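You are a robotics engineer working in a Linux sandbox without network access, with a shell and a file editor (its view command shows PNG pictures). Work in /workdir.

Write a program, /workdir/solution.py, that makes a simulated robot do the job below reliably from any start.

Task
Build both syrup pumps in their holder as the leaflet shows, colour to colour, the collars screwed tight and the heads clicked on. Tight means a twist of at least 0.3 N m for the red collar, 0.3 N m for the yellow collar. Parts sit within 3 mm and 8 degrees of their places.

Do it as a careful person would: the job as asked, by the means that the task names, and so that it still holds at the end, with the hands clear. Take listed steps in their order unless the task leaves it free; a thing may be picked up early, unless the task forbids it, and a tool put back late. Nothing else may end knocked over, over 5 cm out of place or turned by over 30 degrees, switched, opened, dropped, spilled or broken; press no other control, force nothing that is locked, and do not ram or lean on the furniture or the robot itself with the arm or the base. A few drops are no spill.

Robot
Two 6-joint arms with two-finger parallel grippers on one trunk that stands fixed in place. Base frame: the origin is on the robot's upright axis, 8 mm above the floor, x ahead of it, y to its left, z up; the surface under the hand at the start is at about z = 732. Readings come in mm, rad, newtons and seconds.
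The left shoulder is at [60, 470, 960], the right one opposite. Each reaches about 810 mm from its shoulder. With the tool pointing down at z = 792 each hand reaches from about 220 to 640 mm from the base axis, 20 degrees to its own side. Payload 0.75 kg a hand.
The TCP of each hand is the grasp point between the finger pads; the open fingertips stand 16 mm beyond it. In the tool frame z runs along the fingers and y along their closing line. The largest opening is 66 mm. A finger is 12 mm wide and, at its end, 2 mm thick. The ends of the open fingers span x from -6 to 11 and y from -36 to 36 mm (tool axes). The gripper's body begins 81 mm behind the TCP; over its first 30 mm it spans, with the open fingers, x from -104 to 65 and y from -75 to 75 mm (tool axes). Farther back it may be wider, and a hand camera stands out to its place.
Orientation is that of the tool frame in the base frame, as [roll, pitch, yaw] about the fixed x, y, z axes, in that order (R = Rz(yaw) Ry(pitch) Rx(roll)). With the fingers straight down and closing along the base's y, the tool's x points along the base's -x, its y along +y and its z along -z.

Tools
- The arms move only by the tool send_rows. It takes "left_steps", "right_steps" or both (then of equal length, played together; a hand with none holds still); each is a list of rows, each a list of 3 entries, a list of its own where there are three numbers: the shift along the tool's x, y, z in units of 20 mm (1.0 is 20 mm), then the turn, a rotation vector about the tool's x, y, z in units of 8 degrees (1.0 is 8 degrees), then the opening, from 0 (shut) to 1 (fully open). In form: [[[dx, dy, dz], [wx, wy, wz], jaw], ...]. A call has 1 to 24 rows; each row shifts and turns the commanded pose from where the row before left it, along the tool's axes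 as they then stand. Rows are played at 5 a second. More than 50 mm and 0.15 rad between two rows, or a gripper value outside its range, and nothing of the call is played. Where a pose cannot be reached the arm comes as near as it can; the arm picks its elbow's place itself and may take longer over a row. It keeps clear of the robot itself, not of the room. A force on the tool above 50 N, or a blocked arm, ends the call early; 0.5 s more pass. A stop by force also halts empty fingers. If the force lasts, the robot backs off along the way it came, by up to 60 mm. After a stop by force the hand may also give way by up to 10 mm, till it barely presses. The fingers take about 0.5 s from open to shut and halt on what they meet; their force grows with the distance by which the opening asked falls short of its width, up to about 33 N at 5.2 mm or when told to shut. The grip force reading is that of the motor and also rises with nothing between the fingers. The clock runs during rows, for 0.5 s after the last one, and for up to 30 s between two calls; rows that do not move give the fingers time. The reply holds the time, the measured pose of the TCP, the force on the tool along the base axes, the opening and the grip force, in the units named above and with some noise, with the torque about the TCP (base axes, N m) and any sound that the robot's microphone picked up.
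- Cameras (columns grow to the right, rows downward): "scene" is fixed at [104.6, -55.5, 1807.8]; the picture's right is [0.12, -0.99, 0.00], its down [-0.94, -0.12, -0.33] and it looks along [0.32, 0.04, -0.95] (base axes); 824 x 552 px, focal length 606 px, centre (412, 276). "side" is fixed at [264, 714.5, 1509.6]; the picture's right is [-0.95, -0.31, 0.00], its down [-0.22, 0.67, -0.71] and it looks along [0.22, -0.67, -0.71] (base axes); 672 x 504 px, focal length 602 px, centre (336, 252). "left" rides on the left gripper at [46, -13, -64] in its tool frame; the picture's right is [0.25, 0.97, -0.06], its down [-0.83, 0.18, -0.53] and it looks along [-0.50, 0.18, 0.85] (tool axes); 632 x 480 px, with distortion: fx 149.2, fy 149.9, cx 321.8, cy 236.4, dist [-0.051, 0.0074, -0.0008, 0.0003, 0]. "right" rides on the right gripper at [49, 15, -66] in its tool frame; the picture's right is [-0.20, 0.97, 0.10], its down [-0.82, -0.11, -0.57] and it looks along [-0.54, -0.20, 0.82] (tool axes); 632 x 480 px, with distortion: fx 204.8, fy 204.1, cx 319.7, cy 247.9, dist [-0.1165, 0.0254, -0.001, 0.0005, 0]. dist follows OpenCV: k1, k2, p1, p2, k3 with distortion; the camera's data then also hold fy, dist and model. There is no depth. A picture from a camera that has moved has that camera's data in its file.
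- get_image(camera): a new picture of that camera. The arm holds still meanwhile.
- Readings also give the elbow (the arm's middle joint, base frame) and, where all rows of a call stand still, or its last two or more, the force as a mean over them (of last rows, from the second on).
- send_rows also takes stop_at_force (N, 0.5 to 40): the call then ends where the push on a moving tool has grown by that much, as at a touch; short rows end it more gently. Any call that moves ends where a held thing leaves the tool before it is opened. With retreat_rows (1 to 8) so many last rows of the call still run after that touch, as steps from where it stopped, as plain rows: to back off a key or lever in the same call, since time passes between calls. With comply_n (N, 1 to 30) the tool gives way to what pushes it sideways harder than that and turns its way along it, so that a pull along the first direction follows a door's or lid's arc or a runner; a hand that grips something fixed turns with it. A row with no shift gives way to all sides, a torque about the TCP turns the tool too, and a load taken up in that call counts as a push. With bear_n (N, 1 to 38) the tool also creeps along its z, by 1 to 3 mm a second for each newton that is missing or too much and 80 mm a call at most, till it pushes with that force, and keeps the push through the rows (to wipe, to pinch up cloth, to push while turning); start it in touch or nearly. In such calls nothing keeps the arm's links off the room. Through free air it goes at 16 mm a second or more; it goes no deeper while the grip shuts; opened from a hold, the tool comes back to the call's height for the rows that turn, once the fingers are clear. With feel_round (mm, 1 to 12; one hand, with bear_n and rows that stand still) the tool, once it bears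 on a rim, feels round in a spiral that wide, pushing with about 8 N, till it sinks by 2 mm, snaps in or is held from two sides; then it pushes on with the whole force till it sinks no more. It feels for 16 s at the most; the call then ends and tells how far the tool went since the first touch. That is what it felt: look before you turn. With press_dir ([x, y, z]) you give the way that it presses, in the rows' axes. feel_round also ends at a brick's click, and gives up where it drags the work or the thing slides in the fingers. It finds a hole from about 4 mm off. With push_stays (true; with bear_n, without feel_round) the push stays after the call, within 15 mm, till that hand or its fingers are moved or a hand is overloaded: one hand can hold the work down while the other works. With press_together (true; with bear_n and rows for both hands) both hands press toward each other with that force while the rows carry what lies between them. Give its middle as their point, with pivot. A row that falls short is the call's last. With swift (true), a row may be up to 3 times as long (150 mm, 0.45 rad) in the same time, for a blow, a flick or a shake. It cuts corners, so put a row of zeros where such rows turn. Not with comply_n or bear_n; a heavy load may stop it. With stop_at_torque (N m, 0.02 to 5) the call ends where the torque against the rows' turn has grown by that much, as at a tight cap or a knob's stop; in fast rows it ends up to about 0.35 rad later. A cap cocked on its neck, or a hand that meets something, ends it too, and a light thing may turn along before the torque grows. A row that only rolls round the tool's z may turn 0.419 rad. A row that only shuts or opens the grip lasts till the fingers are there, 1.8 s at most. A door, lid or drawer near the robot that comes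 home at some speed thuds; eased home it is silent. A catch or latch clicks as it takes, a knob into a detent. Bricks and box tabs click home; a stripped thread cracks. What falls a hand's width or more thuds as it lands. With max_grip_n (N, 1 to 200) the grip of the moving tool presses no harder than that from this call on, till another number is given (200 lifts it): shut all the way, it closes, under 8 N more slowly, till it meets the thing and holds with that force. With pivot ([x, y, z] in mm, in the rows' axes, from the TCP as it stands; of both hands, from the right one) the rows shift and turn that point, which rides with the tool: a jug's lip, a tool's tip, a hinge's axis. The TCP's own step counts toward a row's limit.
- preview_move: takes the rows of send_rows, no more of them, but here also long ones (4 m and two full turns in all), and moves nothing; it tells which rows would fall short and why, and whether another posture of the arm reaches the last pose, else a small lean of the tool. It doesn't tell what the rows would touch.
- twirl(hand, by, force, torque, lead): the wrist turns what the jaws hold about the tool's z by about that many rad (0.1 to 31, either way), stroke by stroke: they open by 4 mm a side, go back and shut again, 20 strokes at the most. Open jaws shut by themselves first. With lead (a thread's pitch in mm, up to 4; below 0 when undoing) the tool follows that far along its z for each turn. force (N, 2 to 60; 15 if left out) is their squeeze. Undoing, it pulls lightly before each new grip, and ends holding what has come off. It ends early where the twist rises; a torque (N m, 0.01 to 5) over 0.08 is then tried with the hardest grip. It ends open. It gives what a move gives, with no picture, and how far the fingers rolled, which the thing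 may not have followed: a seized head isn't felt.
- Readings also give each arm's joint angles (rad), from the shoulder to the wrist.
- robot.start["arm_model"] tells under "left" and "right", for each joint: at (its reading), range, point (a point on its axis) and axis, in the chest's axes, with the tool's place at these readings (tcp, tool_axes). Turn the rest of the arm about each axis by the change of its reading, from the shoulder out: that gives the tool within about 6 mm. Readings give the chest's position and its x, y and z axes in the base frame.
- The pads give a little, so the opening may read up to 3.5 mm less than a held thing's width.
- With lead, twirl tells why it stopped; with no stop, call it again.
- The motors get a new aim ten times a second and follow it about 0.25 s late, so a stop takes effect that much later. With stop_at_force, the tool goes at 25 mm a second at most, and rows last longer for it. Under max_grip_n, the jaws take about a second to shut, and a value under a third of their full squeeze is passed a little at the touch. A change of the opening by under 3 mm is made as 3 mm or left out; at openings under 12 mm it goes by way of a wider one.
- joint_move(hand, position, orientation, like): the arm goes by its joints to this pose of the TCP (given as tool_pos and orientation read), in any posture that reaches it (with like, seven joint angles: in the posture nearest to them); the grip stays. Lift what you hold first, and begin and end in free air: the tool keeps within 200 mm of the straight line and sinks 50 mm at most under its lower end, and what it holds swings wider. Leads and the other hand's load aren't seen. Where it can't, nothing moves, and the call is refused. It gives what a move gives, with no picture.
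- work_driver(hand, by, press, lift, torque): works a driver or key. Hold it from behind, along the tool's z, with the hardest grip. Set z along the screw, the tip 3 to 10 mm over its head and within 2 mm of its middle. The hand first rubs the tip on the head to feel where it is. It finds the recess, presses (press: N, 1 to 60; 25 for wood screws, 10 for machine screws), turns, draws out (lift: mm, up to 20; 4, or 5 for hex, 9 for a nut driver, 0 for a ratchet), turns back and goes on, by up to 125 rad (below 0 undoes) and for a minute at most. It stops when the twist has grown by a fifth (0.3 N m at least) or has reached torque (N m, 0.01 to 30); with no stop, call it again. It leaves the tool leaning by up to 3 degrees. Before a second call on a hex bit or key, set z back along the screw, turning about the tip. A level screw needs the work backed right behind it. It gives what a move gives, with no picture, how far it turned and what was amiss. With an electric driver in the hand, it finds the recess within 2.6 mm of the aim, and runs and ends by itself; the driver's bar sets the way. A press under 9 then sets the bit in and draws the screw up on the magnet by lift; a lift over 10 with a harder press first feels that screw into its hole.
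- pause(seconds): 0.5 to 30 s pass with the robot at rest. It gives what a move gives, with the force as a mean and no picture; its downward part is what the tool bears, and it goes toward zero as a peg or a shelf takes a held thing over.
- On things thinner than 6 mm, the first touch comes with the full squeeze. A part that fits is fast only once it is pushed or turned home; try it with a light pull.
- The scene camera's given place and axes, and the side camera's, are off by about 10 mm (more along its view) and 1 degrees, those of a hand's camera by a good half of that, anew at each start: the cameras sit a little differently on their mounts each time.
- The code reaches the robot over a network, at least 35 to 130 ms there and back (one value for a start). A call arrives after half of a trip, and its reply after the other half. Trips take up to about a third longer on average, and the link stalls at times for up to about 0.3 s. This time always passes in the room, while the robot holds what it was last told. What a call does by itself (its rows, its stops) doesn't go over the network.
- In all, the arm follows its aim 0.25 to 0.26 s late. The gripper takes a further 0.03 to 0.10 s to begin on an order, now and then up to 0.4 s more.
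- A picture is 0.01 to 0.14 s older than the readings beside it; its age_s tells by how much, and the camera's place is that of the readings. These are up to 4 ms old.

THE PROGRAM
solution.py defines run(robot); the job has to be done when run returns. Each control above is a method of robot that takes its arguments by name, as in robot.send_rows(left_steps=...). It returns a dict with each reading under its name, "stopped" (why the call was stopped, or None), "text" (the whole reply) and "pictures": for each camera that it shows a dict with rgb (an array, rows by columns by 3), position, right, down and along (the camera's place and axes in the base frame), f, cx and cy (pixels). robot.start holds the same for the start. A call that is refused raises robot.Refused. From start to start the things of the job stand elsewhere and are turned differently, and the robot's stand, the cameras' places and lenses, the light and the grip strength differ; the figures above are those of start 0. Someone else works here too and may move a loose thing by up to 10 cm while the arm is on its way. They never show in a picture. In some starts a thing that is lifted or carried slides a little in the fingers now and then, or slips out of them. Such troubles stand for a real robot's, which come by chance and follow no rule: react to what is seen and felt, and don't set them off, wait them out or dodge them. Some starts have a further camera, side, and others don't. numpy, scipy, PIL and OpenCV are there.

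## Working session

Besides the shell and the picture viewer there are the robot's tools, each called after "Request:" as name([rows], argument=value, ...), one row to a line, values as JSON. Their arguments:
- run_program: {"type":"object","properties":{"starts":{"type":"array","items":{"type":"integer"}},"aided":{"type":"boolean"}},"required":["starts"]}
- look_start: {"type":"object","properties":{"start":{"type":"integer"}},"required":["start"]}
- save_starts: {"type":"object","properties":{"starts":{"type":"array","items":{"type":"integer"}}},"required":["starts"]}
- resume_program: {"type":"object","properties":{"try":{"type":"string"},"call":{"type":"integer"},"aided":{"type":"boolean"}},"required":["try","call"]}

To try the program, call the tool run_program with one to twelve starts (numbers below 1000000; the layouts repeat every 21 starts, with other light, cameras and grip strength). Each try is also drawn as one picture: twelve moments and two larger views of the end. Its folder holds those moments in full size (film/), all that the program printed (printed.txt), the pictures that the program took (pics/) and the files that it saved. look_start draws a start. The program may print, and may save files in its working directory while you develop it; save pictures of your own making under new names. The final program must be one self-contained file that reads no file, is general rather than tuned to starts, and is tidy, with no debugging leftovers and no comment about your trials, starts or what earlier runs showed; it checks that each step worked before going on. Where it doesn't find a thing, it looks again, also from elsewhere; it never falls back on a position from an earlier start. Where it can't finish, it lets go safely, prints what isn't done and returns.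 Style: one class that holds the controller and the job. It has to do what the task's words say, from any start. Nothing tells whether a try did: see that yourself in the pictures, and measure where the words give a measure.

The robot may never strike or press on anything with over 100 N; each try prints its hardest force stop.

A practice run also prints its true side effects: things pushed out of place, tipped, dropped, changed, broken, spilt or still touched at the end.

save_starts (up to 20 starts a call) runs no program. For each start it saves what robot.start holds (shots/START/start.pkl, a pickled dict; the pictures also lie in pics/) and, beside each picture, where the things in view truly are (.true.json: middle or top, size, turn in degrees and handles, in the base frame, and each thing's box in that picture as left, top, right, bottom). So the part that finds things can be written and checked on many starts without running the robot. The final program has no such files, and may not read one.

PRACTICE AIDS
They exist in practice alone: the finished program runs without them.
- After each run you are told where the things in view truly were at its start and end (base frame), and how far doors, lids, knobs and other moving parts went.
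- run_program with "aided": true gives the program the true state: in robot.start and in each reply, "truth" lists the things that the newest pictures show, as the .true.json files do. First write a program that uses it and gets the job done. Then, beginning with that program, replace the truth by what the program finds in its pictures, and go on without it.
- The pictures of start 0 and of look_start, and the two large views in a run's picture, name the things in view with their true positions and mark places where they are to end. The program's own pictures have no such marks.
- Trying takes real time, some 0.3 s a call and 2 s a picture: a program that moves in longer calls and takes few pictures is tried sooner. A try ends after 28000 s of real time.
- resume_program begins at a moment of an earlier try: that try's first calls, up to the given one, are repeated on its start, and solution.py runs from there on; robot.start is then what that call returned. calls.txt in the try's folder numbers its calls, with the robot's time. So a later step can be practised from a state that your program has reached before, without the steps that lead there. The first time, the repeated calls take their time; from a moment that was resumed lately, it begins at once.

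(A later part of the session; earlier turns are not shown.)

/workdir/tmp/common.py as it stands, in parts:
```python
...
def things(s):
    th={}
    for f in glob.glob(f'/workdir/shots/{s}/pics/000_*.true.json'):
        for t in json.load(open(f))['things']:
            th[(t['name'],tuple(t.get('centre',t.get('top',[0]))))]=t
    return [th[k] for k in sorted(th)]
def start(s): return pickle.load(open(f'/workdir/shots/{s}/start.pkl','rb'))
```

Request:
run_program(starts=[1])

```text
start 1: the program ran to its end; ended at 44 s after 62 calls; force stops 0; side effects: none; picture: runs/004_start1/film.png
truly, at the start (base frame, mm): strawberry bottle middle [451.0, 210.0, 795.0], turned 5.0 degrees; pump barrel middle [500.0, 324.0, 797.0], turned 1.0 degrees; valve ball middle [570.0, 154.0, 772.0], turned -116.0 degrees; pump spring middle [533.0, 413.0, 761.0], turned -178.0 degrees; pump plunger middle [415.0, 128.0, 773.0], turned 13.0 degrees; mango bottle middle [377.0, -530.0, 795.0], turned 2.0 degrees; pump barrel middle [612.0, -251.0, 797.0], turned -127.0 degrees; valve ball middle [490.0, -215.0, 772.0], turned -90.0 degrees; pump spring middle [632.0, 40.0, 761.0], turned 122.0 degrees; pump plunger middle [348.0, -346.0, 773.0], turned 149.0 degrees; red collar middle [658.0, 145.0, 760.0], turned 152.0 degrees; red pump head middle [315.0, -102.0, 757.0], turned 60.0 degrees; yellow collar middle [735.0, -407.0, 760.0], turned -1.0 degrees; yellow pump head middle [405.0, -69.0, 757.0], turned -154.0 degrees; drying rack middle [490.0, -306.0, 763.0], turned -90.0 degrees; drying rack middle [611.0, 235.0, 763.0], turned -116.0 degrees
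truly, at the end (base frame, mm): strawberry bottle middle [451.0, 210.0, 795.0], turned 5.0 degrees; pump barrel middle [500.0, 324.0, 797.0], turned 1.0 degrees; valve ball middle [570.0, 154.0, 772.0], turned -116.0 degrees; pump spring middle [533.0, 413.0, 761.0], turned -178.0 degrees; pump plunger middle [415.0, 128.0, 773.0], turned 13.0 degrees; mango bottle middle [377.0, -530.0, 795.0], turned 2.0 degrees; pump barrel middle [612.0, -251.0, 797.0], turned -127.0 degrees; valve ball middle [490.0, -215.0, 772.0], turned -90.0 degrees; pump spring middle [632.0, 40.0, 761.0], turned 122.0 degrees; pump plunger middle [348.0, -346.0, 773.0], turned 149.0 degrees; red collar middle [658.0, 145.0, 760.0], turned 152.0 degrees; red pump head middle [315.0, -102.0, 757.0], turned 60.0 degrees; yellow collar middle [735.0, -407.0, 760.0], turned -1.0 degrees; yellow pump head middle [405.0, -69.0, 757.0], turned -154.0 degrees; drying rack middle [490.0, -306.0, 763.0], turned -90.0 degrees
72.4, -353.4, 1000.4] [-3.14, -0.009, -3.138] [-2.8, -1.3, -1.9] 65.8 0.1 None [] 810.9
taken ['stopped', 'text', 'taken', 'pictures']
{'stopped': None, 'text': 'right hand would fall short: row 1 (row 1: the arm is stretched; short by 191.0 mm and 0.0 rad; no clear posture reaches the last pose from here)', 'right hand would fall short': 'row 1 (row 1: the arm is stretched; short by 191.0 mm and 0.0 rad; no clear posture reaches the last pose from here)', 'pictures': {}}
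jm 38.2 [282.1, -519.7, 1047.1] [3.138, -0.007, -3.138] [4.6, -0.5, 2.1] 65.8 0.1 None [] 812.6
time_s: 38.2
left_tool_pos: [345.8, 70.1, 1026.4]
left_orientation: [3.128, -0.007, 3.138]
left_contact_force: [-0.8, -0.6, 0.8]
left_wrist_torque: [-0.04, -0.04, 0.02]
left_grip_width: 65.8
left_grasp_force: 0.1
left_joint angles: [0.951, 0.503, 0.0, 0.962, -0.002, 1.693, 0.946]
left_elbow: [174.0, 309.8, 1193.9]
right_tool_pos: [282.1, -519.7, 1047.1]
right_orientation: [3.138, -0.007, -3.138]
right_contact_force: [4.6, -0.5, 2.1]
right_wrist_torque: [-0.03, -0.2, -0.01]
right_grip_width: 65.8
right_grasp_force: 0.1
right_joint angles: [-0.222, -0.429, 0.0, 2.037, 0.002, 1.543, -0.225]
right_elbow: [-9.0, -455.0, 1257.9]
chest position: [0.1, -0.0, 960.1]
chest axes: [[1.0, -0.0001, 0.0], [0.0001, 1.0, 0.0], [0.0, 0.0, 1.0]]
jm 40.3 [280.6, 519.5, 1047.1] [-3.138, -0.015, -3.141] [3.1, 1.3, 2.6] 65.8 0.1 None [] 813.7
zero 41.1 [281.9, -519.6, 1046.9] [3.138, -0.009, -3.138] [4.9, -0.4, 2.0] 65.8 0.0 None [] 814.0
zero 41.9 [281.9, -519.6, 1046.9] [3.138, -0.009, -3.138] [4.7, -0.7, 2.1] 65.8 0.2 None [] 814.3
pause 43.4 [281.9, -519.6, 1046.9] [3.138, -0.009, -3.138] [4.7, -1.2, 2.0] 65.8 0.1 None [] 814.8
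time_s: 43.4
left_tool_pos: [280.3, 519.4, 1046.9]
left_orientation: [-3.136, -0.015, -3.141]
left_contact_force: [4.6, 1.0, 2.6]
left_mean force: [4.34, 0.53, 2.81]
left_wrist_torque: [-0.08, 0.18, 0.0]
left_grip_width: 65.8
left_grasp_force: 0.2
left_joint angles: [-0.222, -0.429, 0.0, 2.037, 0.0, 1.552, -0.222]
left_elbow: [-8.8, 454.9, 1257.9]
right_tool_pos: [281.9, -519.6, 1046.9]
right_orientation: [3.138, -0.009, -3.138]
right_contact_force: [4.7, -1.2, 2.0]
right_mean force: [4.94, -0.82, 1.31]
right_wrist_torque: [0.0, -0.2, -0.01]
right_grip_width: 65.8
right_grasp_force: 0.1
right_joint angles: [-0.222, -0.429, 0.0, 2.037, 0.002, 1.545, -0.225]
right_elbow: [-9.0, -454.1, 1257.9]
chest position: [0.1, -0.0, 960.1]
chest axes: [[1.0, 0.0, 0.0], [0.0, 1.0, 0.0], [0.0, 0.0, 1.0]]
```

```bash
cd /workdir && head -48 runs/004_start1/printed.txt | cut -c1-200 | grep -v '^left_\|^chest' ; sed -n 49,70p runs/004_start1/printed.txt | cut -c1-150; ls runs/004_start1 runs/004_start1/pics runs/004_start1/film; head -5 runs/004_start1/calls.txt
```

```text
/workdir/runs/004_start1 2 True
start 0.0 [365.0, -201.6, 998.2] [-3.131, -0.011, -3.138] [-0.8, -0.2, -0.4] 65.9 0.1 None ['scene', 'right', 'left', 'side'] 790.2
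zero 0.8 [365.1, -201.8, 998.2] [-3.129, -0.011, -3.138] [2.0, 1.8, 0.1] 65.9 0.2 None [] 790.5
time_s: 0.8
right_tool_pos: [365.1, -201.8, 998.2]
right_orientation: [-3.129, -0.011, -3.138]
right_contact_force: [2.0, 1.8, 0.1]
right_mean force: [1.29, 0.85, 1.15]
right_wrist_torque: [-0.04, 0.08, 0.0]
right_grip_width: 65.9
right_grasp_force: 0.2
right_joint angles: [0.723, 0.182, 0.0, 1.543, -0.002, 1.431, 0.717]
right_elbow: [144.9, -395.0, 1244.1]
right joints allow a turn about the tool's z of: [2.269, -3.665]
['stopped', 'text', 'time_s', 'left_tool_pos', 'left_orientation', 'left_contact_force', 'left_mean force', 'left_wrist_torque', 'left_grip_width', 'left_grasp_force', 'left_joint angles', 'left_elbow
zero 1.6 [365.1, -201.8, 998.2] [-3.129, -0.011, -3.138] [1.3, 1.5, 0.4] 65.9 0.0 None [] 790.8
zero 2.4 [365.1, -201.8, 998.2] [-3.129, -0.011, -3.138] [1.9, 1.3, 0.6] 65.9 0.1 None [] 791.1
zero 3.1 [365.1, -201.8, 998.2] [-3.129, -0.011, -3.138] [2.8, 0.9, 0.9] 65.9 0.0 None [] 791.4
y-160 4.5 [367.9, -361.1, 999.9] [-3.133, -0.019, -3.141] [7.0, 1.9, 1.6] 65.9 0.0 None [] 792.0
zero 5.3 [367.7, -361.1, 999.8] [-3.133, -0.019, -3.14] [5.1, 2.0, 1.9] 65.9 0.0 None [] 792.3
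zero 6.0 [367.7, -361.1, 999.8] [-3.133, -0.019, -3.14] [4.3, 1.2, 1.0] 65.9 0.0 None [] 792.8
y+1 6.8 [368.0, -361.0, 999.4] [-3.134, -0.016, -3.14] [6.3, 1.1, 0.8] 65.9 0.1 None [] 793.1
y+1 7.6 [367.8, -360.4, 999.0] [-3.134, -0.017, -3.138] [6.0, 1.2, 1.2] 65.9 0.1 None [] 793.4
y+1 8.3 [367.1, -359.1, 999.0] [-3.134, -0.017, -3.138] [4.5, 1.2, 0.7] 65.9 0.0 None [] 793.8
y+1 9.1 [366.7, -357.9, 998.9] [-3.134, -0.017, -3.138] [4.5, 1.2, 0.9] 65.9 0.0 None [] 794.1
y+1 9.9 [366.3, -356.5, 998.8] [-3.133, -0.017, -3.138] [3.8, 1.1, 1.0] 65.9 0.2 None [] 794.4
y+1 10.7 [366.4, -356.0, 998.8] [-3.134, -0.016, -3.138] [3.3, 0.8, 1.4] 65.9 0.0 None [] 794.7
y+1 11.4 [365.9, -354.9, 998.8] [-3.134, -0.016, -3.138] [3.5, 1.2, 1.8] 65.9 0.1 None [] 795.2
y+1 12.2 [365.8, -354.5, 998.8] [-3.134, -0.016, -3.138] [2.1, 1.3, 0.4] 65.9 0.1 None [] 795.5
z+1 13.0 [365.8, -354.2, 998.8] [-3.134, -0.016, -3.138] [2.8, 0.9, 0.7] 65.9 0.0 None [] 795.8
z+1 13.8 [366.2, -353.5, 998.8] [-3.135, -0.012, -3.138] [2.5, 0.5, 1.2] 65.9 0.2 None [] 796.1
z+1 14.5 [366.4, -353.5, 998.3] [-3.136, -0.01, -3.138] [4.7, 2.3, 2.5] 65.9 0.1 None [] 796.4
z+1 15.3 [366.1, -353.5, 997.5] [-3.136, -0.01, -3.138] [4.1, 0.9, 1.8] 65.9 0.1 None [] 796.7
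z+1 16.1 [365.9, -353.6, 996.2] [-3.136, -0.01, -3.138] [3.4, 1.4, 2.3] 65.9 0.0 None [] 797.0
z+1 16.9 [365.3, -353.4, 994.6] [-3.136, -0.01, -3.138] [3.6, 1.9, 1.7] 65.9 0.1 None [] 797.5
z+1 17.6 [365.7, -353.2, 994.4] [-3.136, -0.007, -3.138] [2.5, 0.4, 2.2] 65.9 0.1 None [] 797.8
z+1 18.4 [365.8, -353.2, 994.3] [-3.136, -0.007, -3.138] [3.2, 0.3, 3.1] 65.9 0.1 None [] 798.1
z-1 19.2 [365.8, -353.2, 994.3] [-3.136, -0.007, -3.138] [0.7, -0.4, 1.2] 65.9 0.2 None [] 798.4
z-1 19.9 [365.8, -353.2, 994.3] [-3.136, -0.007, -3.138] [0.3, 0.0, -0.8] 65.9 0.1 None [] 798.7
z-1 20.7 [365.4, -353.3, 994.3] [-3.136, -0.009, -3.138] [-1.3, -0.4, -0.8] 65.9 0.1 None [] 799.0
z-1 21.5 [365.4, -353.3, 994.3] [-3.136, -0.009, -3.138] [-0.8, -0.3, -1.3] 65.9 0.1 None [] 799.3
z-1 22.2 [364.3, -354.1, 994.7] [-3.135, -0.016, -3.138] [-1.5, -1.2, -2.5] 65.9 0.1 None [] 799.7
z-1 23.0 [363.9, -354.2, 994.7] [-3.133, -0.018, -3.138] [-1.4, -0.5, -2.8] 65.9 0.1 None [] 800.0
z-1 23.8 [363.9, -354.3, 994.9] [-3.133, -0.018, -3.138] [-0.8, 0.3, -2.4] 65.9 0.1 None [] 800.4
z-1 24.6 [363.6, -354.0, 995.3] [-3.133, -0.019, -3.138] [-0.9, 0.1, -3.2] 65.9 0.1 None [] 800.7
x-1 25.4 [364.5, -353.6, 996.6] [-3.133, -0.016, -3.138] [-2.0, -0.4, -2.7] 65.9 0.2 None [] 801.0
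x-1 26.2 [365.5, -353.2, 998.7] [-3.135, -0.014, -3.138] [-2.7, -1.9, -2.9] 65.9 0.0 None [] 801.3
x-1 26.9 [365.7, -353.4, 998.7] [-3.134, -0.012, -3.138] [-3.9, -1.2, -2.1] 65.9 0.0 None [] 801.6
x-1 27.7 [367.2, -353.5, 1000.0] [-3.136, -0.008, -3.138] [-5.2, -1.5, -2.8] 65.9 0.1 None [] 802.1
x-1 28.5 [368.7, -353.3, 999.8] [-3.136, -0.008, -3.138] [-5.6, -1.8, -2.5] 65.9 0.0 None [] 802.4
x-1 29.4 [368.8, -353.3, 999.8] [-3.136, -0.008, -3.138] [-5.0, -1.5, -2.0] 65.9 0.1 None [] 802.8
x-1 30.1 [370.2, -352.9, 1000.3] [-3.136, -0.008, -3.138] [-5.3, -1.3, -2.1] 65.9 0.0 None [] 803.1
x-1 30.9 [370.7, -352.7, 999.9] [-3.136, -0.008, -3.138] [-4.7, -1.2, -2.3] 65.9 0.1 None [] 803.4
jaw 31.9 [370.9, -352.9, 1000.3] [-3.136, -0.01, -3.138] [-5.3, -1.6, -2.3] 50.0 0.0 None [] 803.8
jaw 33.1 [371.3, -353.9, 1000.2] [-3.138, -0.01, -3.138] [-2.7, -0.3, -1.3] 33.0 0.0 None [] 805.7
jaw 34.2 [371.6, -353.8, 999.9] [-3.136, -0.012, -3.138] [-4.6, -2.4, -2.0] 16.0 0.0 None [] 807.5
jaw 35.3 [371.6, -353.7, 999.9] [-3.14, -0.014, -3.138] [-1.3, 0.1, -0.9] 0.0 26.0 None [] 809.1
jaw 36.6 [372.4, -353.4, 1000.4] [-3.14, -0.009, -3.138] [-2.8, -1.3, -1.9] 65.8 0.1 None [] 810.9
taken ['stopped', 'text', 'taken', 'pictures']
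runs/004_start1:
calls.txt
film
film.png
pics
printed.txt
solution.py

runs/004_start1/film:
00_0s.png
01_5s.png
02_11s.png
03_16s.png
04_21s.png
05_27s.png
06_27s.png
07_32s.png
08_38s.png
09_43s.png
10_44s.png
11_44s.png

runs/004_start1/pics:
000_left.json
000_left.png
000_right.json
000_right.png
000_scene.json
000_scene.png
000_side.json
000_side.png
046_right.json
046_right.png
047_left.json
047_left.png
050_right.json
050_right.png
051_left.json
051_left.png
053_right.json
053_right.png
054_left.json
054_left.png
056_right.json
056_right.png
057_left.json
057_left.png
059_right.json
059_right.png
060_left.json
060_left.png
069_scene.json
069_scene.png
070_side.json
070_side.png
1 0.8 s send_rows
2 1.6 s send_rows
3 2.4 s send_rows
4 3.1 s send_rows
5 4.5 s send_rows
```

```bash
cd /workdir && cat > tmp/mont.py <<'E'
import sys
from PIL import Image
def mont(files,out,cols=2,crop=None,scale=1):
    ims=[Image.open(f).convert('RGB') if isinstance(f,str) else (f if isinstance(f,Image.Image) else Image.fromarray(f)) for f in files]
    if crop: ims=[i.crop(crop) for i in ims]
    if scale!=1: ims=[i.resize((int(i.width*scale),int(i.height*scale)),Image.LANCZOS) for i in ims]
    w=max(i.width for i in ims);h=max(i.height for i in ims)
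    W=Image.new('RGB',(w*cols,h*((len(ims)+cols-1)//cols)))
    for k,i in enumerate(ims): W.paste(i,((k%cols)*w,(k//cols)*h))
    W.save(out)
if __name__=='__main__':
    mont(sys.argv[4:],sys.argv[1],int(sys.argv[2]),scale=float(sys.argv[3]))
E
P=runs/004_start1/pics; python3 tmp/mont.py tmp/a.png 2 1 $P/050_right.png $P/051_left.png $P/056_right.png $P/057_left.png; python3 tmp/mont.py tmp/b.png 2 1 $P/069_scene.png $P/070_side.png; python3 -c "
from PIL import Image
print(Image.open('runs/004_start1/film/10_44s.png').size,Image.open('runs/004_start1/film.png').size)"
```

```text
(640, 400) (1280, 1000)
```

View /workdir/tmp/a.png

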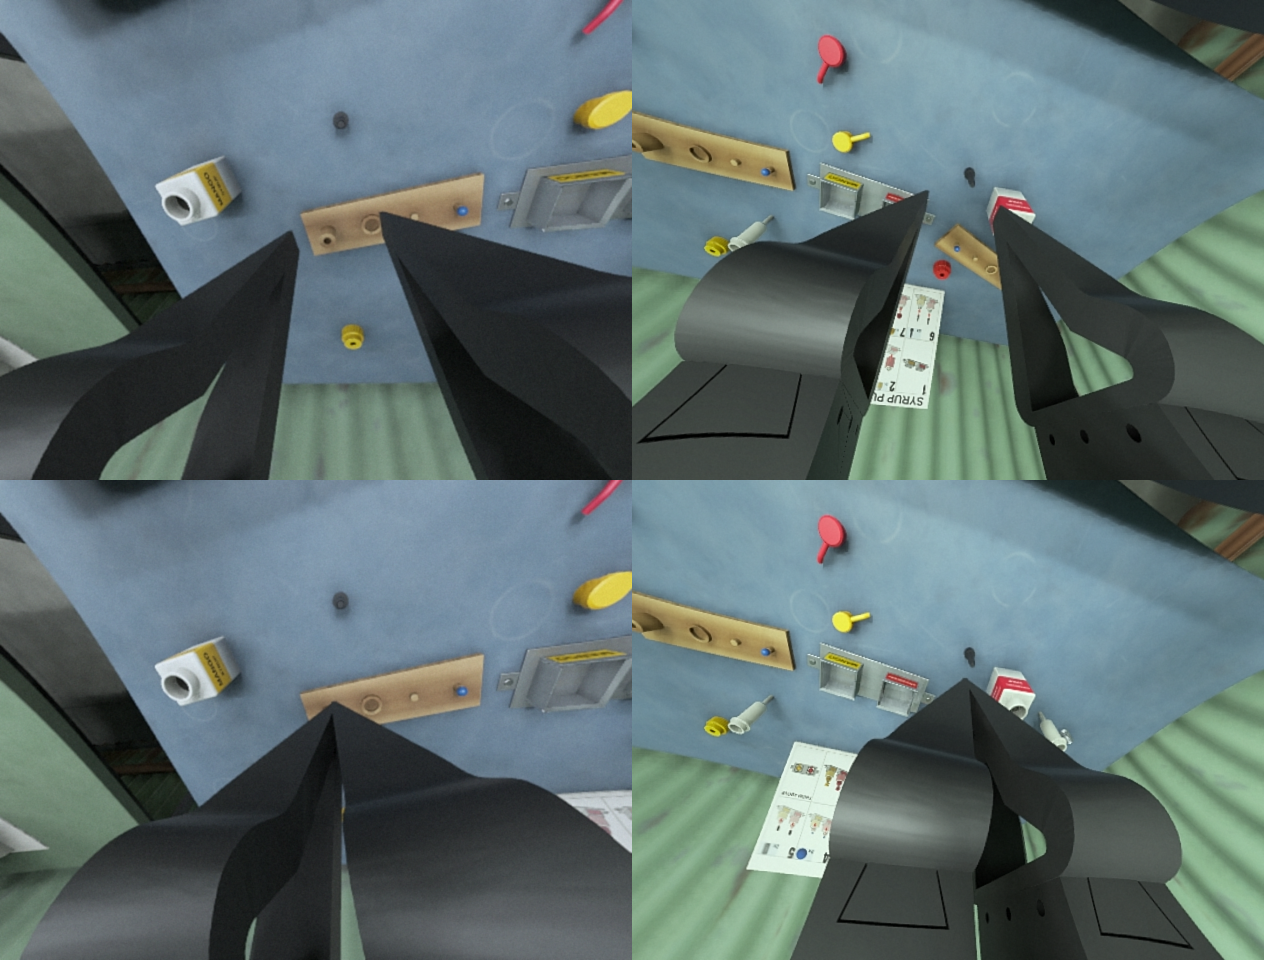

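View /workdir/runs/004_start1/film.png

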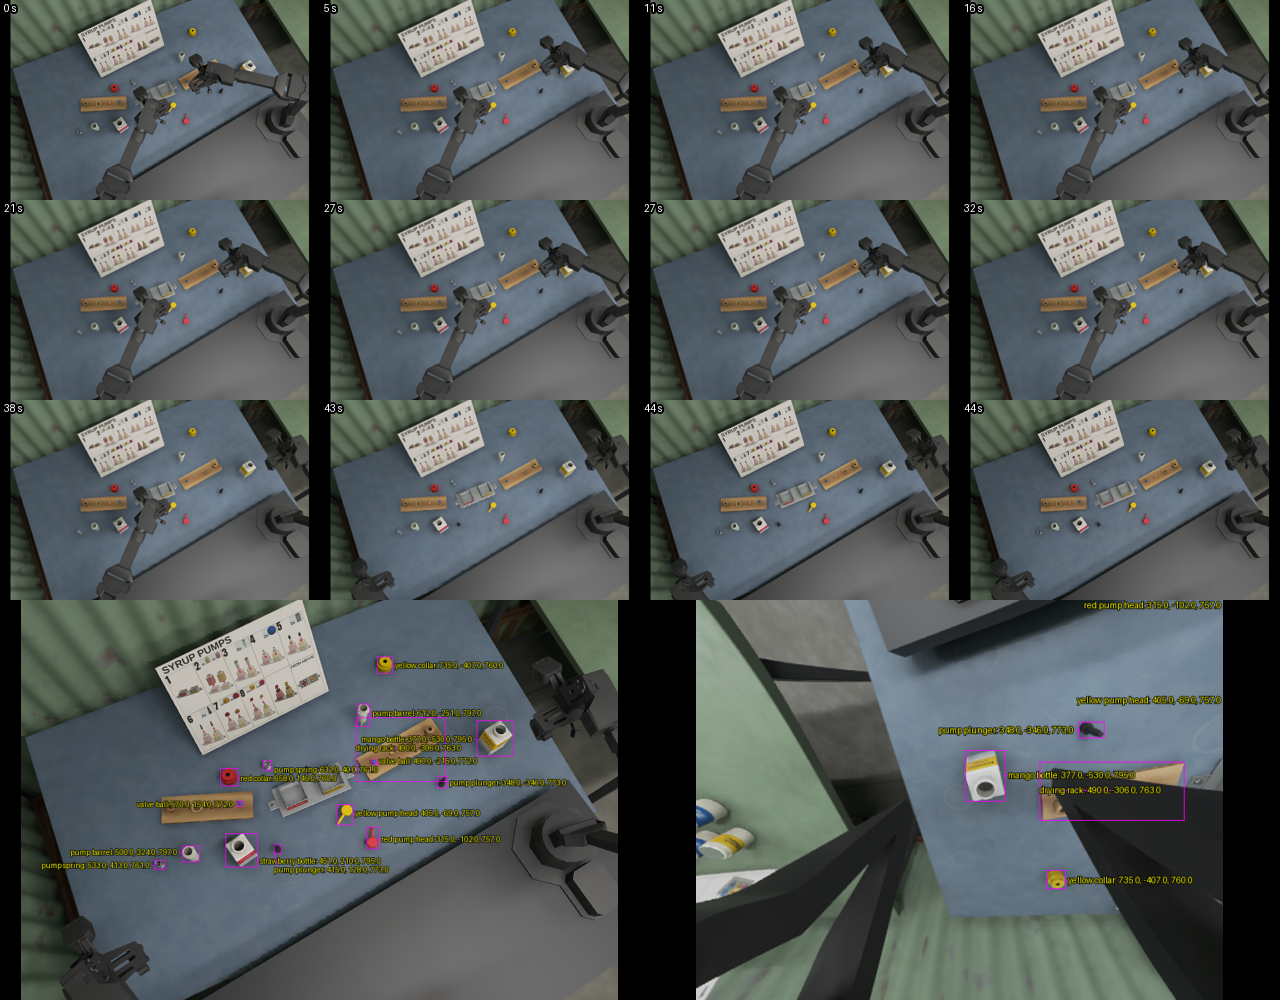

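```bash
mkdir -p /workdir/dev && cd /workdir && cat > dev/base0.py <<'E'
import numpy as np, pickle, time
from scipy.spatial.transform import Rotation as Rot
SH={'left':np.array([60,470,960.]),'right':np.array([60,-470,960.])}
SG={'left':-1,'right':1}
def rx(a): c,s=np.cos(a),np.sin(a); return np.array([[1,0,0],[0,c,-s],[0,s,c]])
def ry(a): c,s=np.cos(a),np.sin(a); return np.array([[c,0,s],[0,1,0],[-s,0,c]])
def rz(a): c,s=np.cos(a),np.sin(a); return np.array([[c,-s,0],[s,c,0],[0,0,1]])
DOWN=np.diag([-1.,1,-1]); C=ry(-np.pi/2)@DOWN
UP=np.hypot(59.55,300); A0=np.arctan2(59.55,300); FO=300.; TL=199.7
def att(psi,th): return rz(psi)@ry(-th)@DOWN
def fk(h,q):
    s=SG[h]; R=rz(s*q[0])@ry(q[1]); p=SH[h]+R@[59.55,0,300]
    R=R@ry(q[2]-np.pi/2); p=p+R@[FO,0,0]
    R=R@rx(s*q[3])@ry(q[4])@rx(s*q[5]); p=p+R@[TL,0,0]
    return p,R@C
def ik(h,p,R):
    s=SG[h]; w=p-TL*R[:,2]-SH[h]; a=np.arctan2(w[1],w[0]); r=np.hypot(w[0],w[1]); d=np.linalg.norm(w)
    if d>UP+FO-0.5: return None
    el=np.arctan2(w[2],r); b=np.arccos((UP**2+d*d-FO**2)/(2*UP*d)); g=np.arccos((UP**2+FO**2-d*d)/(2*UP*FO))
    q1=np.pi/2-el-b-A0; q2=np.pi-g+A0
    M=(rz(a)@ry(q1+q2-np.pi/2)).T@R@C.T
    q4=np.arccos(np.clip(M[0,0],-1,1)); q3=np.arctan2(M[1,0],-M[2,0]); q5=np.arctan2(M[0,1],M[0,2])
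    return np.array([s*a,q1,q2,s*q3,q4,s*q5])
class Bot:
    def __init__(s,robot):
        s.r=robot; s.last=robot.start; s.cmd={h:s.pose(h) for h in SH}; s.jaw={h:1. for h in SH}; s.log=[]
    def pose(s,h): return np.array(s.last[h+'_tool_pos']),Rot.from_euler('xyz',s.last[h+'_orientation']).as_matrix()
    def jm(s,h,p,R):
        s.last=s.r.joint_move(hand=h,position=list(map(float,p)),orientation=list(Rot.from_matrix(R).as_euler('xyz'))); s.cmd[h]=(np.array(p,float),R)
    def go(s,h,p,R,jaw=None,step=35,rstep=0.12,**kw):
        p=np.array(p,float); p0,R0=s.cmd[h]
        if jaw is not None: s.jaw[h]=jaw
        w=Rot.from_matrix(R0.T@R).as_rotvec()
        n=int(max(1,np.ceil(np.linalg.norm(p-p0)/step),np.ceil(np.linalg.norm(w)/rstep)))
        rows=[]
        for i in range(n):
            Ri=R0@Rot.from_rotvec(w*i/n).as_matrix()
            rows.append([(Ri.T@(p-p0)/n/20).tolist(),(w/n/np.radians(8)).tolist(),s.jaw[h]])
        for k in range(0,n,24):
            s.last=s.r.send_rows(**{h+'_steps':rows[k:k+24]},**kw)
            if s.last['stopped']:
                print('STOP',s.last['stopped']); s.cmd[h]=s.pose(h); return s.last
        s.cmd[h]=(p,R); return s.last
    def pic(s,c,tag=''):
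        g=s.r.get_image(camera=c); d=dict(g['pictures'][c]); d['cam']=c; d['tag']=tag; d['cmd']=dict(s.cmd)
        d['read']={k:v for k,v in s.last.items() if k not in('pictures','text','arm_model')}; d['truth']=g.get('truth')
        s.log.append(d); return d
    def save(s): pickle.dump(s.log,open('log.pkl','wb'))
E
cat > solution.py <<'E'
import sys; sys.path.insert(0,'/workdir/dev')
from base0 import *
def run(robot):
    b=Bot(robot); rng=np.random.default_rng(0)
    try:
        for h in SH: b.jm(h,[280,-520*SG[h],1050],DOWN)
        b.pic('scene'); b.pic('side')
        for h in SH:
            sy=-SG[h]
            for j in (0.15,0.5,1):
                b.go(h,*b.cmd[h],jaw=j); b.pic(h,'jaw')
            n=0
            while n<32:
                p=np.array([rng.uniform(300,560),sy*rng.uniform(-60,480),rng.uniform(915,980)])
                az=np.arctan2(*(p-SH[h])[1::-1])
                R=att(az+rng.uniform(-1.5,1.5),rng.uniform(-0.35,0.5))
                q=ik(h,p,R)
                if q is None or q[2]<0.5 or q[4]>2.1: continue
                m=(p+b.cmd[h][0])/2; m[2]=1000; v=m-SH[h]; m=SH[h]+v*min(1,480/np.linalg.norm(v)); m[2]=990
                b.go(h,m,att(np.arctan2(v[1],v[0]),0.1))
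                b.go(h,p,R); b.go(h,p,R); b.pic(h,'rand'); n+=1
            b.go(h,SH[h]+[350,-sy*150,60],DOWN); b.go(h,[280,-520*SG[h],1050],DOWN)
    finally: b.save()
E
python3 -c "
import sys; sys.path[:0]=['dev','tmp']
from base0 import *; from common import *
for s in range(4):
  st=start(s)
  for h in SH:
    m=st['arm_model'][h]; q=np.delete(m['at'],2); p,R=fk(h,q); print(np.round(p-[0,0,960]-m['tcp'],2),np.abs(R.T-m['tool_axes']).max().round(4),np.abs(ik(h,p,R)-q).max().round(5), np.round(p-st[h+'_tool_pos'],1))
"
```

```text
[-0.07  0.01  0.04] 0.0007 0.0 [ 0.  -0.1  0.1]
[-0.02 -0.05  0.03] 0.0009 0.0 [-0.2  0.   0. ]
[-0.09 -0.03 -0.01] 0.0008 0.0 [ 0.  -0.1 -0.1]
[-0.09  0.    0.07] 0.0008 0.0 [-0.2 -0.1  0.3]
[-0.06  0.02 -0.  ] 0.0007 0.0 [-0.3 -0.1  0.1]
[-0.05 -0.01  0.08] 0.0009 0.0 [-0.1  0.1 -0. ]
[-0.13 -0.02  0.05] 0.0009 0.0 [-0.1  0.2 -0. ]
[-0.12  0.04  0.02] 0.0008 0.0 [-0.   0.1 -0.1]
```

Request:
run_program(starts=[1,10,18], aided=true)

```text
start 1: the program ran to its end; ended at 356 s after 276 calls; force stops 0; side effects: none; picture: runs/005_start1/film.png
truly, at the start (base frame, mm): strawberry bottle middle [451.0, 210.0, 795.0], turned 5.0 degrees; pump barrel middle [500.0, 324.0, 797.0], turned 1.0 degrees; valve ball middle [570.0, 154.0, 772.0], turned -116.0 degrees; pump spring middle [533.0, 413.0, 761.0], turned -178.0 degrees; pump plunger middle [415.0, 128.0, 773.0], turned 13.0 degrees; mango bottle middle [377.0, -530.0, 795.0], turned 2.0 degrees; pump barrel middle [612.0, -251.0, 797.0], turned -127.0 degrees; valve ball middle [490.0, -215.0, 772.0], turned -90.0 degrees; pump spring middle [632.0, 40.0, 761.0], turned 122.0 degrees; pump plunger middle [348.0, -346.0, 773.0], turned 149.0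 degrees; red collar middle [658.0, 145.0, 760.0], turned 152.0 degrees; red pump head middle [315.0, -102.0, 757.0], turned 60.0 degrees; yellow collar middle [735.0, -407.0, 760.0], turned -1.0 degrees; yellow pump head middle [405.0, -69.0, 757.0], turned -154.0 degrees; drying rack middle [490.0, -306.0, 763.0], turned -90.0 degrees; drying rack middle [611.0, 235.0, 763.0], turned -116.0 degrees
truly, at the end (base frame, mm): strawberry bottle middle [451.0, 210.0, 795.0], turned 5.0 degrees; pump barrel middle [500.0, 324.0, 797.0], turned 1.0 degrees; valve ball middle [570.0, 154.0, 772.0], turned -116.0 degrees; pump spring middle [533.0, 413.0, 761.0], turned -178.0 degrees; pump plunger middle [415.0, 128.0, 773.0], turned 13.0 degrees; mango bottle middle [377.0, -530.0, 795.0], turned 2.0 degrees; pump barrel middle [612.0, -251.0, 797.0], turned -127.0 degrees; valve ball middle [490.0, -215.0, 772.0], turned -90.0 degrees; pump spring middle [632.0, 40.0, 761.0], turned 122.0 degrees; pump plunger middle [348.0, -346.0, 773.0], turned 149.0 degrees; red collar middle [658.0, 145.0, 760.0], turned 152.0 degrees; red pump head middle [315.0, -102.0, 757.0], turned 60.0 degrees; yellow collar middle [735.0, -407.0, 760.0], turned -1.0 degrees; yellow pump head middle [405.0, -69.0, 757.0], turned -154.0 degrees; drying rack middle [490.0, -306.0, 763.0], turned -90.0 degrees

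start 10: the program ran to its end; ended at 351 s after 276 calls; force stops 0; side effects: none; picture: runs/005_start10/film.png
truly, at the start (base frame, mm): strawberry bottle middle [303.0, 189.0, 786.0], turned -36.0 degrees; pump barrel middle [611.0, 65.0, 788.0], turned -51.0 degrees; pump spring middle [478.0, 151.0, 754.0], turned -58.0 degrees; pump plunger middle [602.0, 158.0, 765.0], turned -167.0 degrees; mango bottle middle [658.0, -405.0, 786.0], turned -119.0 degrees; pump barrel middle [660.0, -90.0, 788.0], turned 107.0 degrees; valve ball middle [552.0, -166.0, 764.0], turned -88.0 degrees; pump spring middle [491.0, -144.0, 754.0], turned 116.0 degrees; pump plunger middle [403.0, -55.0, 765.0], turned -23.0 degrees; red collar middle [502.0, 337.0, 753.0], turned 43.0 degrees; red pump head middle [322.0, 84.0, 750.0], turned -61.0 degrees; yellow collar middle [374.0, 4.0, 753.0], turned 65.0 degrees; yellow pump head middle [344.0, -89.0, 750.0], turned 142.0 degrees; drying rack middle [611.0, 368.0, 756.0], turned -101.0 degrees; drying rack middle [555.0, -251.0, 756.0], turned -88.0 degrees
truly, at the end (base frame, mm): strawberry bottle middle [303.0, 189.0, 786.0], turned -36.0 degrees; pump barrel middle [611.0, 65.0, 788.0], turned -51.0 degrees; valve ball middle [595.0, 284.0, 764.0], turned -101.0 degrees; pump spring middle [478.0, 151.0, 754.0], turned -58.0 degrees; pump plunger middle [602.0, 158.0, 765.0], turned -167.0 degrees; mango bottle middle [658.0, -405.0, 786.0], turned -119.0 degrees; pump barrel middle [660.0, -90.0, 788.0], turned 107.0 degrees; valve ball middle [552.0, -166.0, 764.0], turned -88.0 degrees; pump spring middle [491.0, -144.0, 754.0], turned 116.0 degrees; pump plunger middle [403.0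, -55.0, 765.0], turned -23.0 degrees; red collar middle [502.0, 337.0, 753.0], turned 43.0 degrees; red pump head middle [322.0, 84.0, 750.0], turned -61.0 degrees; yellow collar middle [374.0, 4.0, 753.0], turned 65.0 degrees; yellow pump head middle [344.0, -89.0, 750.0], turned 142.0 degrees

start 18: the program ran to its end; ended at 370 s after 276 calls; force stops 0; side effects: none; picture: runs/005_start18/film.png
truly, at the start (base frame, mm): strawberry bottle middle [308.0, 445.0, 785.0], turned 122.0 degrees; pump barrel middle [272.0, 198.0, 787.0], turned -174.0 degrees; valve ball middle [565.0, 238.0, 762.0], turned -65.0 degrees; pump spring middle [622.0, 294.0, 751.0], turned 83.0 degrees; pump plunger middle [416.0, 305.0, 763.0], turned 79.0 degrees; mango bottle middle [709.0, -188.0, 785.0], turned -92.0 degrees; pump barrel middle [488.0, -322.0, 787.0], turned -164.0 degrees; valve ball middle [549.0, -148.0, 762.0], turned -71.0 degrees; pump spring middle [478.0, -18.0, 751.0], turned 4.0 degrees; pump plunger middle [404.0, -96.0, 763.0], turned 74.0 degrees; red collar middle [606.0, -16.0, 750.0], turned 31.0 degrees; red pump head middle [465.0, 101.0, 747.0], turned -159.0 degrees; yellow collar middle [613.0, -82.0, 750.0], turned -175.0 degrees; yellow pump head middle [256.0, 261.0, 747.0], turned -1.0 degrees; drying rack middle [579.0, -233.0, 754.0], turned -71.0 degrees; drying rack middle [527.0, 319.0, 754.0], turned -65.0 degrees
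truly, at the end (base frame, mm): strawberry bottle middle [308.0, 445.0, 785.0], turned 122.0 degrees; pump barrel middle [272.0, 198.0, 787.0], turned -174.0 degrees; valve ball middle [565.0, 238.0, 762.0], turned -65.0 degrees; pump spring middle [622.0, 294.0, 751.0], turned 83.0 degrees; pump plunger middle [416.0, 305.0, 763.0], turned 79.0 degrees; mango bottle middle [709.0, -188.0, 785.0], turned -92.0 degrees; pump barrel middle [488.0, -322.0, 787.0], turned -164.0 degrees; valve ball middle [549.0, -148.0, 762.0], turned -71.0 degrees; pump spring middle [478.0, -18.0, 751.0], turned 4.0 degrees; pump plunger middle [404.0, -96.0, 763.0], turned 74.0 degrees; red collar middle [606.0, -16.0, 750.0], turned 31.0 degrees; red pump head middle [465.0, 101.0, 747.0], turned -159.0 degrees; yellow collar middle [613.0, -82.0, 750.0], turned -175.0 degrees; yellow pump head middle [256.0, 261.0, 747.0], turned -1.0 degrees; drying rack middle [527.0, 319.0, 754.0], turned -65.0 degrees
```

```bash
cd /workdir && cat > tmp/v.py <<'E'
import sys; sys.path[:0]=['/workdir/dev','/workdir/tmp']
from base0 import *; from common import *; from mont import mont
import cv2
def camR(d):
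    M=np.array([d['right'],d['down'],d['along']]).T; u,_,v=np.linalg.svd(M); return u@v
def proj(d,P,pos=None,R=None):
    pos=d['position'] if pos is None else pos; R=camR(d) if R is None else R
    c=(np.atleast_2d(P)-pos)@R; x=c[:,0]/c[:,2]; y=c[:,1]/c[:,2]
    if 'dist' in d:
        k1,k2,p1,p2,k3=d['dist']; r=x*x+y*y; g=1+k1*r+k2*r*r
        x,y=x*g+2*p1*x*y+p2*(r+2*x*x),y*g+p1*(r+2*y*y)+2*p2*x*y
    o=np.c_[x*d['f']+d['cx'],y*d.get('fy',d['f'])+d['cy']]; o[c[:,2]<=0]=-9999
    return o
E
python3 -c "
import sys; sys.path[:0]=['tmp']
from v import *
L=pickle.load(open('runs/005_start10/log.pkl','rb')); T=things(10)
ims=[]
for d in [x for x in L if x['tag']=='rand'][28:34]:
    im=d['rgb'].copy()
    for t in T:
        u=proj(d,[t['centre'][0],t['centre'][1],t['foot_top_z'][1]])[0]
        if abs(u).max()<2000: cv2.circle(im,(int(u[0]),int(u[1])),3,(255,0,255),-1)
    ims.append(im)
mont(ims,'tmp/a.png',3,scale=0.85)
print(L[5]['truth'][:2])
"
```

```text
[{'name': 'strawberry bottle', 'centre': [303.0, 189.0, 786.0], 'size': [50.0, 50.0, 94.0], 'yaw': -36.0, 'tilt': 0, 'foot_top_z': [739.0, 833.0]}, {'name': 'pump barrel', 'centre': [611.0, 65.0, 788.0], 'size': [31.0, 29.0, 98.0], 'yaw': -51.0, 'tilt': 0, 'foot_top_z': [739.0, 837.0]}]
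```

View /workdir/tmp/a.png

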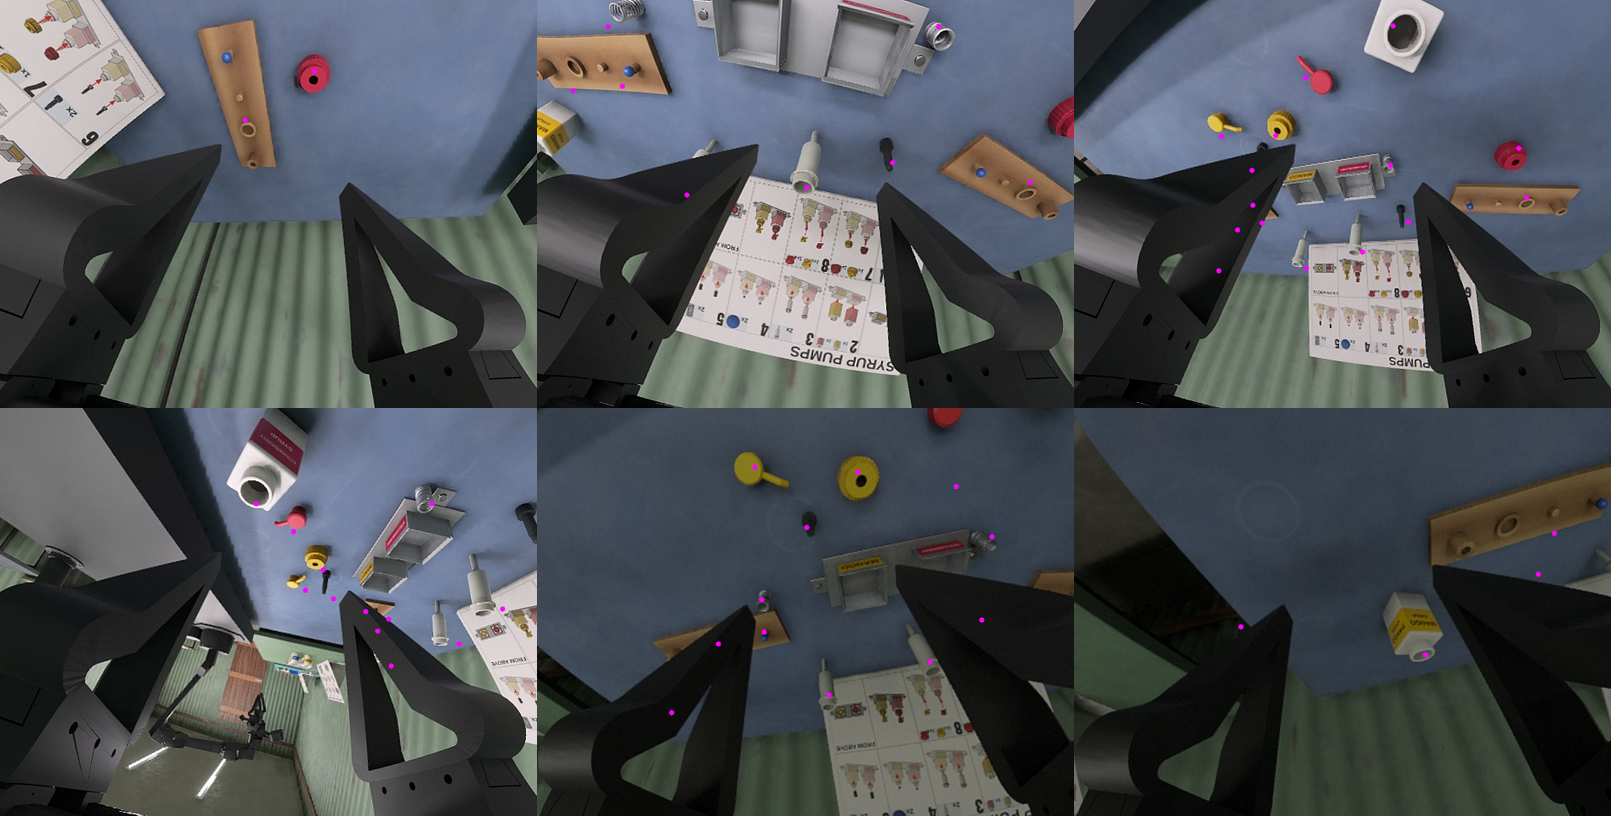

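```bash
cd /workdir && cat >> tmp/v.py <<'E'
def virt(d,P,half,n=320,pos=None,R=None):
    pos=d['position'] if pos is None else pos
    a=np.array(P,float)-pos; a/=np.linalg.norm(a); r=np.cross(a,[0,0,1.]); r/=np.linalg.norm(r); dn=np.cross(a,r)
    g=np.linspace(-half,half,n); X=(np.array(P)+g[None,:,None]*r+g[:,None,None]*dn).reshape(-1,3)
    u=proj(d,X,pos,R).reshape(n,n,2).astype(np.float32)
    return cv2.remap(d['rgb'],u[...,0],u[...,1],cv2.INTER_CUBIC)
E
python3 -c "
import sys; sys.path[:0]=['tmp']
from v import *
best={}
for s in (1,10,18):
  L=pickle.load(open(f'runs/005_start{s}/log.pkl','rb')); T=things(s)
  for d in [x for x in L if x['tag']=='rand' and not (s==10 and x['cam']=='right')]:
    for t in T:
        u=proj(d,t['centre'])[0]; v=np.array(t['centre'])-d['position']; D=np.linalg.norm(v)
        if 70<u[0]<560 and 50<u[1]<190:
            el=np.degrees(np.arcsin(-v[2]/D))
            best.setdefault(t['name'].split()[-1],[]).append((D/d['f']*(v@d['along']/D)*(1+max(0,el-45)/25),el,d,t))
ims=[]
for k,hf in (('bottle',75),('barrel',70),('collar',40),('head',45),('plunger',45),('spring',35)):
    for _,el,d,t in sorted(best[k],key=lambda x:x[0])[:3]:
        im=virt(d,t['centre'],hf,270); cv2.putText(im,f'{el:.0f} {t[\"size\"][2]}',(5,15),0,0.5,(255,255,0)); ims.append(im)
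mont(ims,'tmp/a.png',6)
"
```

```text
(no output)
```

View /workdir/tmp/a.png

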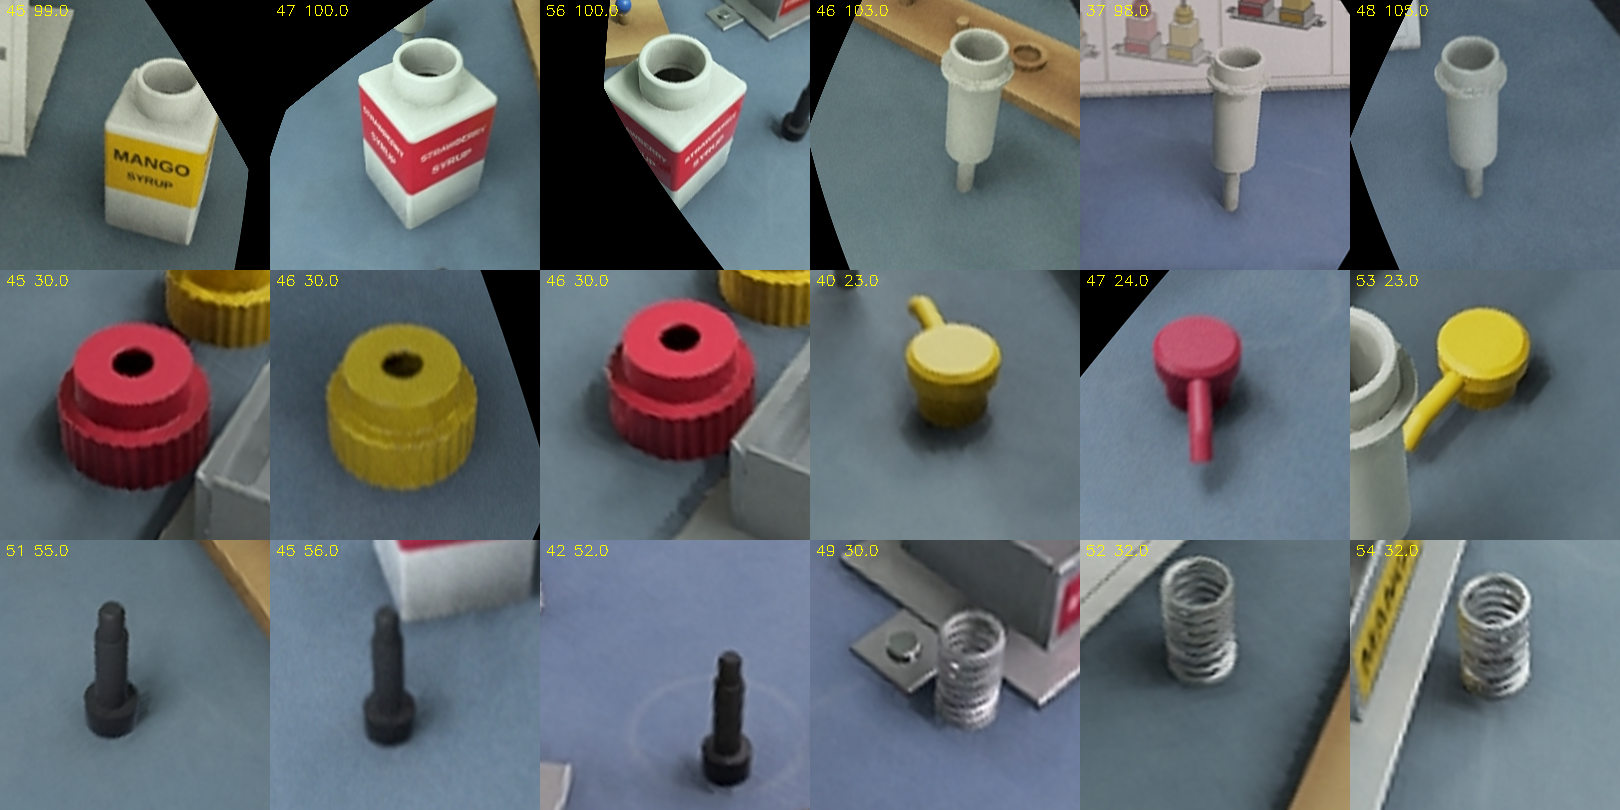

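```bash
cd /workdir && python3 -c "
import sys; sys.path[:0]=['tmp']
from v import *
A={};S={};Z={}
for s in range(21):
    T=things(s)+(things(s+21) if s<19 else [])
    r=[t['size'][0]/230 for t in T if 'rack' in t['name']]
    if not r: r=[[t['size'][2]/98.5 for t in T if 'barrel' in t['name']][0]]
    z=np.mean([t['centre'][2]-t['size'][2]/2 for t in T if 'collar' in t['name'] or 'head' in t['name'] or 'rack' in t['name']]+[t['foot_top_z'][0] for t in T if 'collar' in t['name']])
    S[s]=round(r[0],3);Z[s]=round(z,1)
    for t in T:
        if t['tilt']==0: A.setdefault(t['name'].split()[-1],[]).append(np.r_[t['size'],t['centre'][2]-z]/r[0])
print(S)
for k,v in A.items(): print(k,np.mean(v,0).round(2),np.std(v,0).round(2),np.median(v,0)[3])
P=np.array([t['centre'] for s in range(21) for t in things(s) if 'rack' not in t['name']])
print(P.min(0),P.max(0)); D=np.minimum(np.hypot(P[:,0]-60,P[:,1]-470),np.hypot(P[:,0]-60,P[:,1]+470)); print(np.percentile(D,[0,10,50,70,80,90,95,99,100]))
N=[(s,t['name']) for s in range(21) for t in things(s) if 'rack' not in t['name']]
for i in np.argsort(-D)[:14]: print(N[i],P[i],round(D[i]))
"
cat > solution.py <<'E'
import sys; sys.path.insert(0,'/workdir/dev')
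from base0 import *
def run(robot):
    b=Bot(robot)
    try:
        for h in SH: b.jm(h,[230,-640*SG[h],1050],att(-SG[h]*0.78,0))
        b.pic('scene'); b.pic('side')
        for h in SH:
            sy=-SG[h]
            for k,(x,y,z,ps,th,j) in enumerate([(330,450,1000,0,0,1),(500,430,970,0.5,-0.1,0.66),(480,270,970,-1.3,0.0,0.33),(330,230,970,0.2,0.1,0),(430,100,970,-0.6,0.35,1),(380,40,970,-1.6,0.0,1),(330,200,1000,-0.8,-0.1,1)]):
                b.go(h,[x,sy*y,z],att(sy*ps,th),jaw=j); b.go(h,*b.cmd[h]); b.pic(h,'survey')
            b.go(h,[300,sy*450,1050],DOWN); b.go(h,[230,-640*SG[h],1050],att(-SG[h]*0.78,0))
    finally: b.save()
E
```

```text
{0: 1.048, 1: 1.07, 2: 1.009, 3: 1.048, 4: 0.961, 5: 1.036, 6: 0.93, 7: 0.943, 8: 0.974, 9: 0.952, 10: 1.0, 11: 0.978, 12: 0.939, 13: 1.035, 14: 0.935, 15: 1.07, 16: 0.957, 17: 0.97, 18: 1.057, 19: 1.022, 20: 1.078}
rack [230.    70.01  34.05  17.08] [0.   0.31 0.29 0.22] 17.032563025210084
bottle [50.08 50.08 93.99 47.33] [0.31 0.31 0.38 1.6 ] 46.99363912231557
barrel [30.99 29.61 98.04 49.74] [0.27 0.31 0.32 2.33] 48.96808510638297
plunger [17.1  17.1  52.07 27.19] [0.28 0.28 0.32 2.87] 26.178861788617883
spring [17.11 16.36 29.93 14.95] [0.28 0.31 0.26 0.17] 15.0
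collar [41.03 41.03 27.93 13.96] [0.29 0.29 0.24 0.17] 14.016340530114467
head [27.93 55.03 22.1  11.05] [0.24 0.3  0.3  0.25] 11.00592592592591
ball [12.04 12.04 12.04 25.26] [0.34 0.34 0.34 0.32] 25.302933673469354
[ 236. -530.  741.] [771. 588. 809.]
[229.24441106 344.85939164 525.48073228 581.48516748 626.08066573
 677.93362507 708.27400862 728.76216017 743.28527498]
(5, 'pump barrel') [727. 142. 784.] 743
(8, 'pump spring') [637. -14. 760.] 735
(19, 'red pump head') [651.  43. 752.] 729
(11, 'red collar') [626. -11. 750.] 729
(0, 'pump barrel') [659.  68. 784.] 721
(5, 'valve ball') [ 712. -169.  760.] 718
(0, 'red collar') [639. -48. 747.] 716
(1, 'pump spring') [632.  40. 761.] 716
(8, 'yellow pump head') [771. 396. 756.] 715
(3, 'red collar') [609. -19. 764.] 710
(10, 'pump barrel') [660. -90. 788.] 710
(18, 'red collar') [606. -16. 750.] 710
(5, 'pump barrel') [651. -77. 784.] 710
(6, 'yellow pump head') [602.  13. 744.] 709
```

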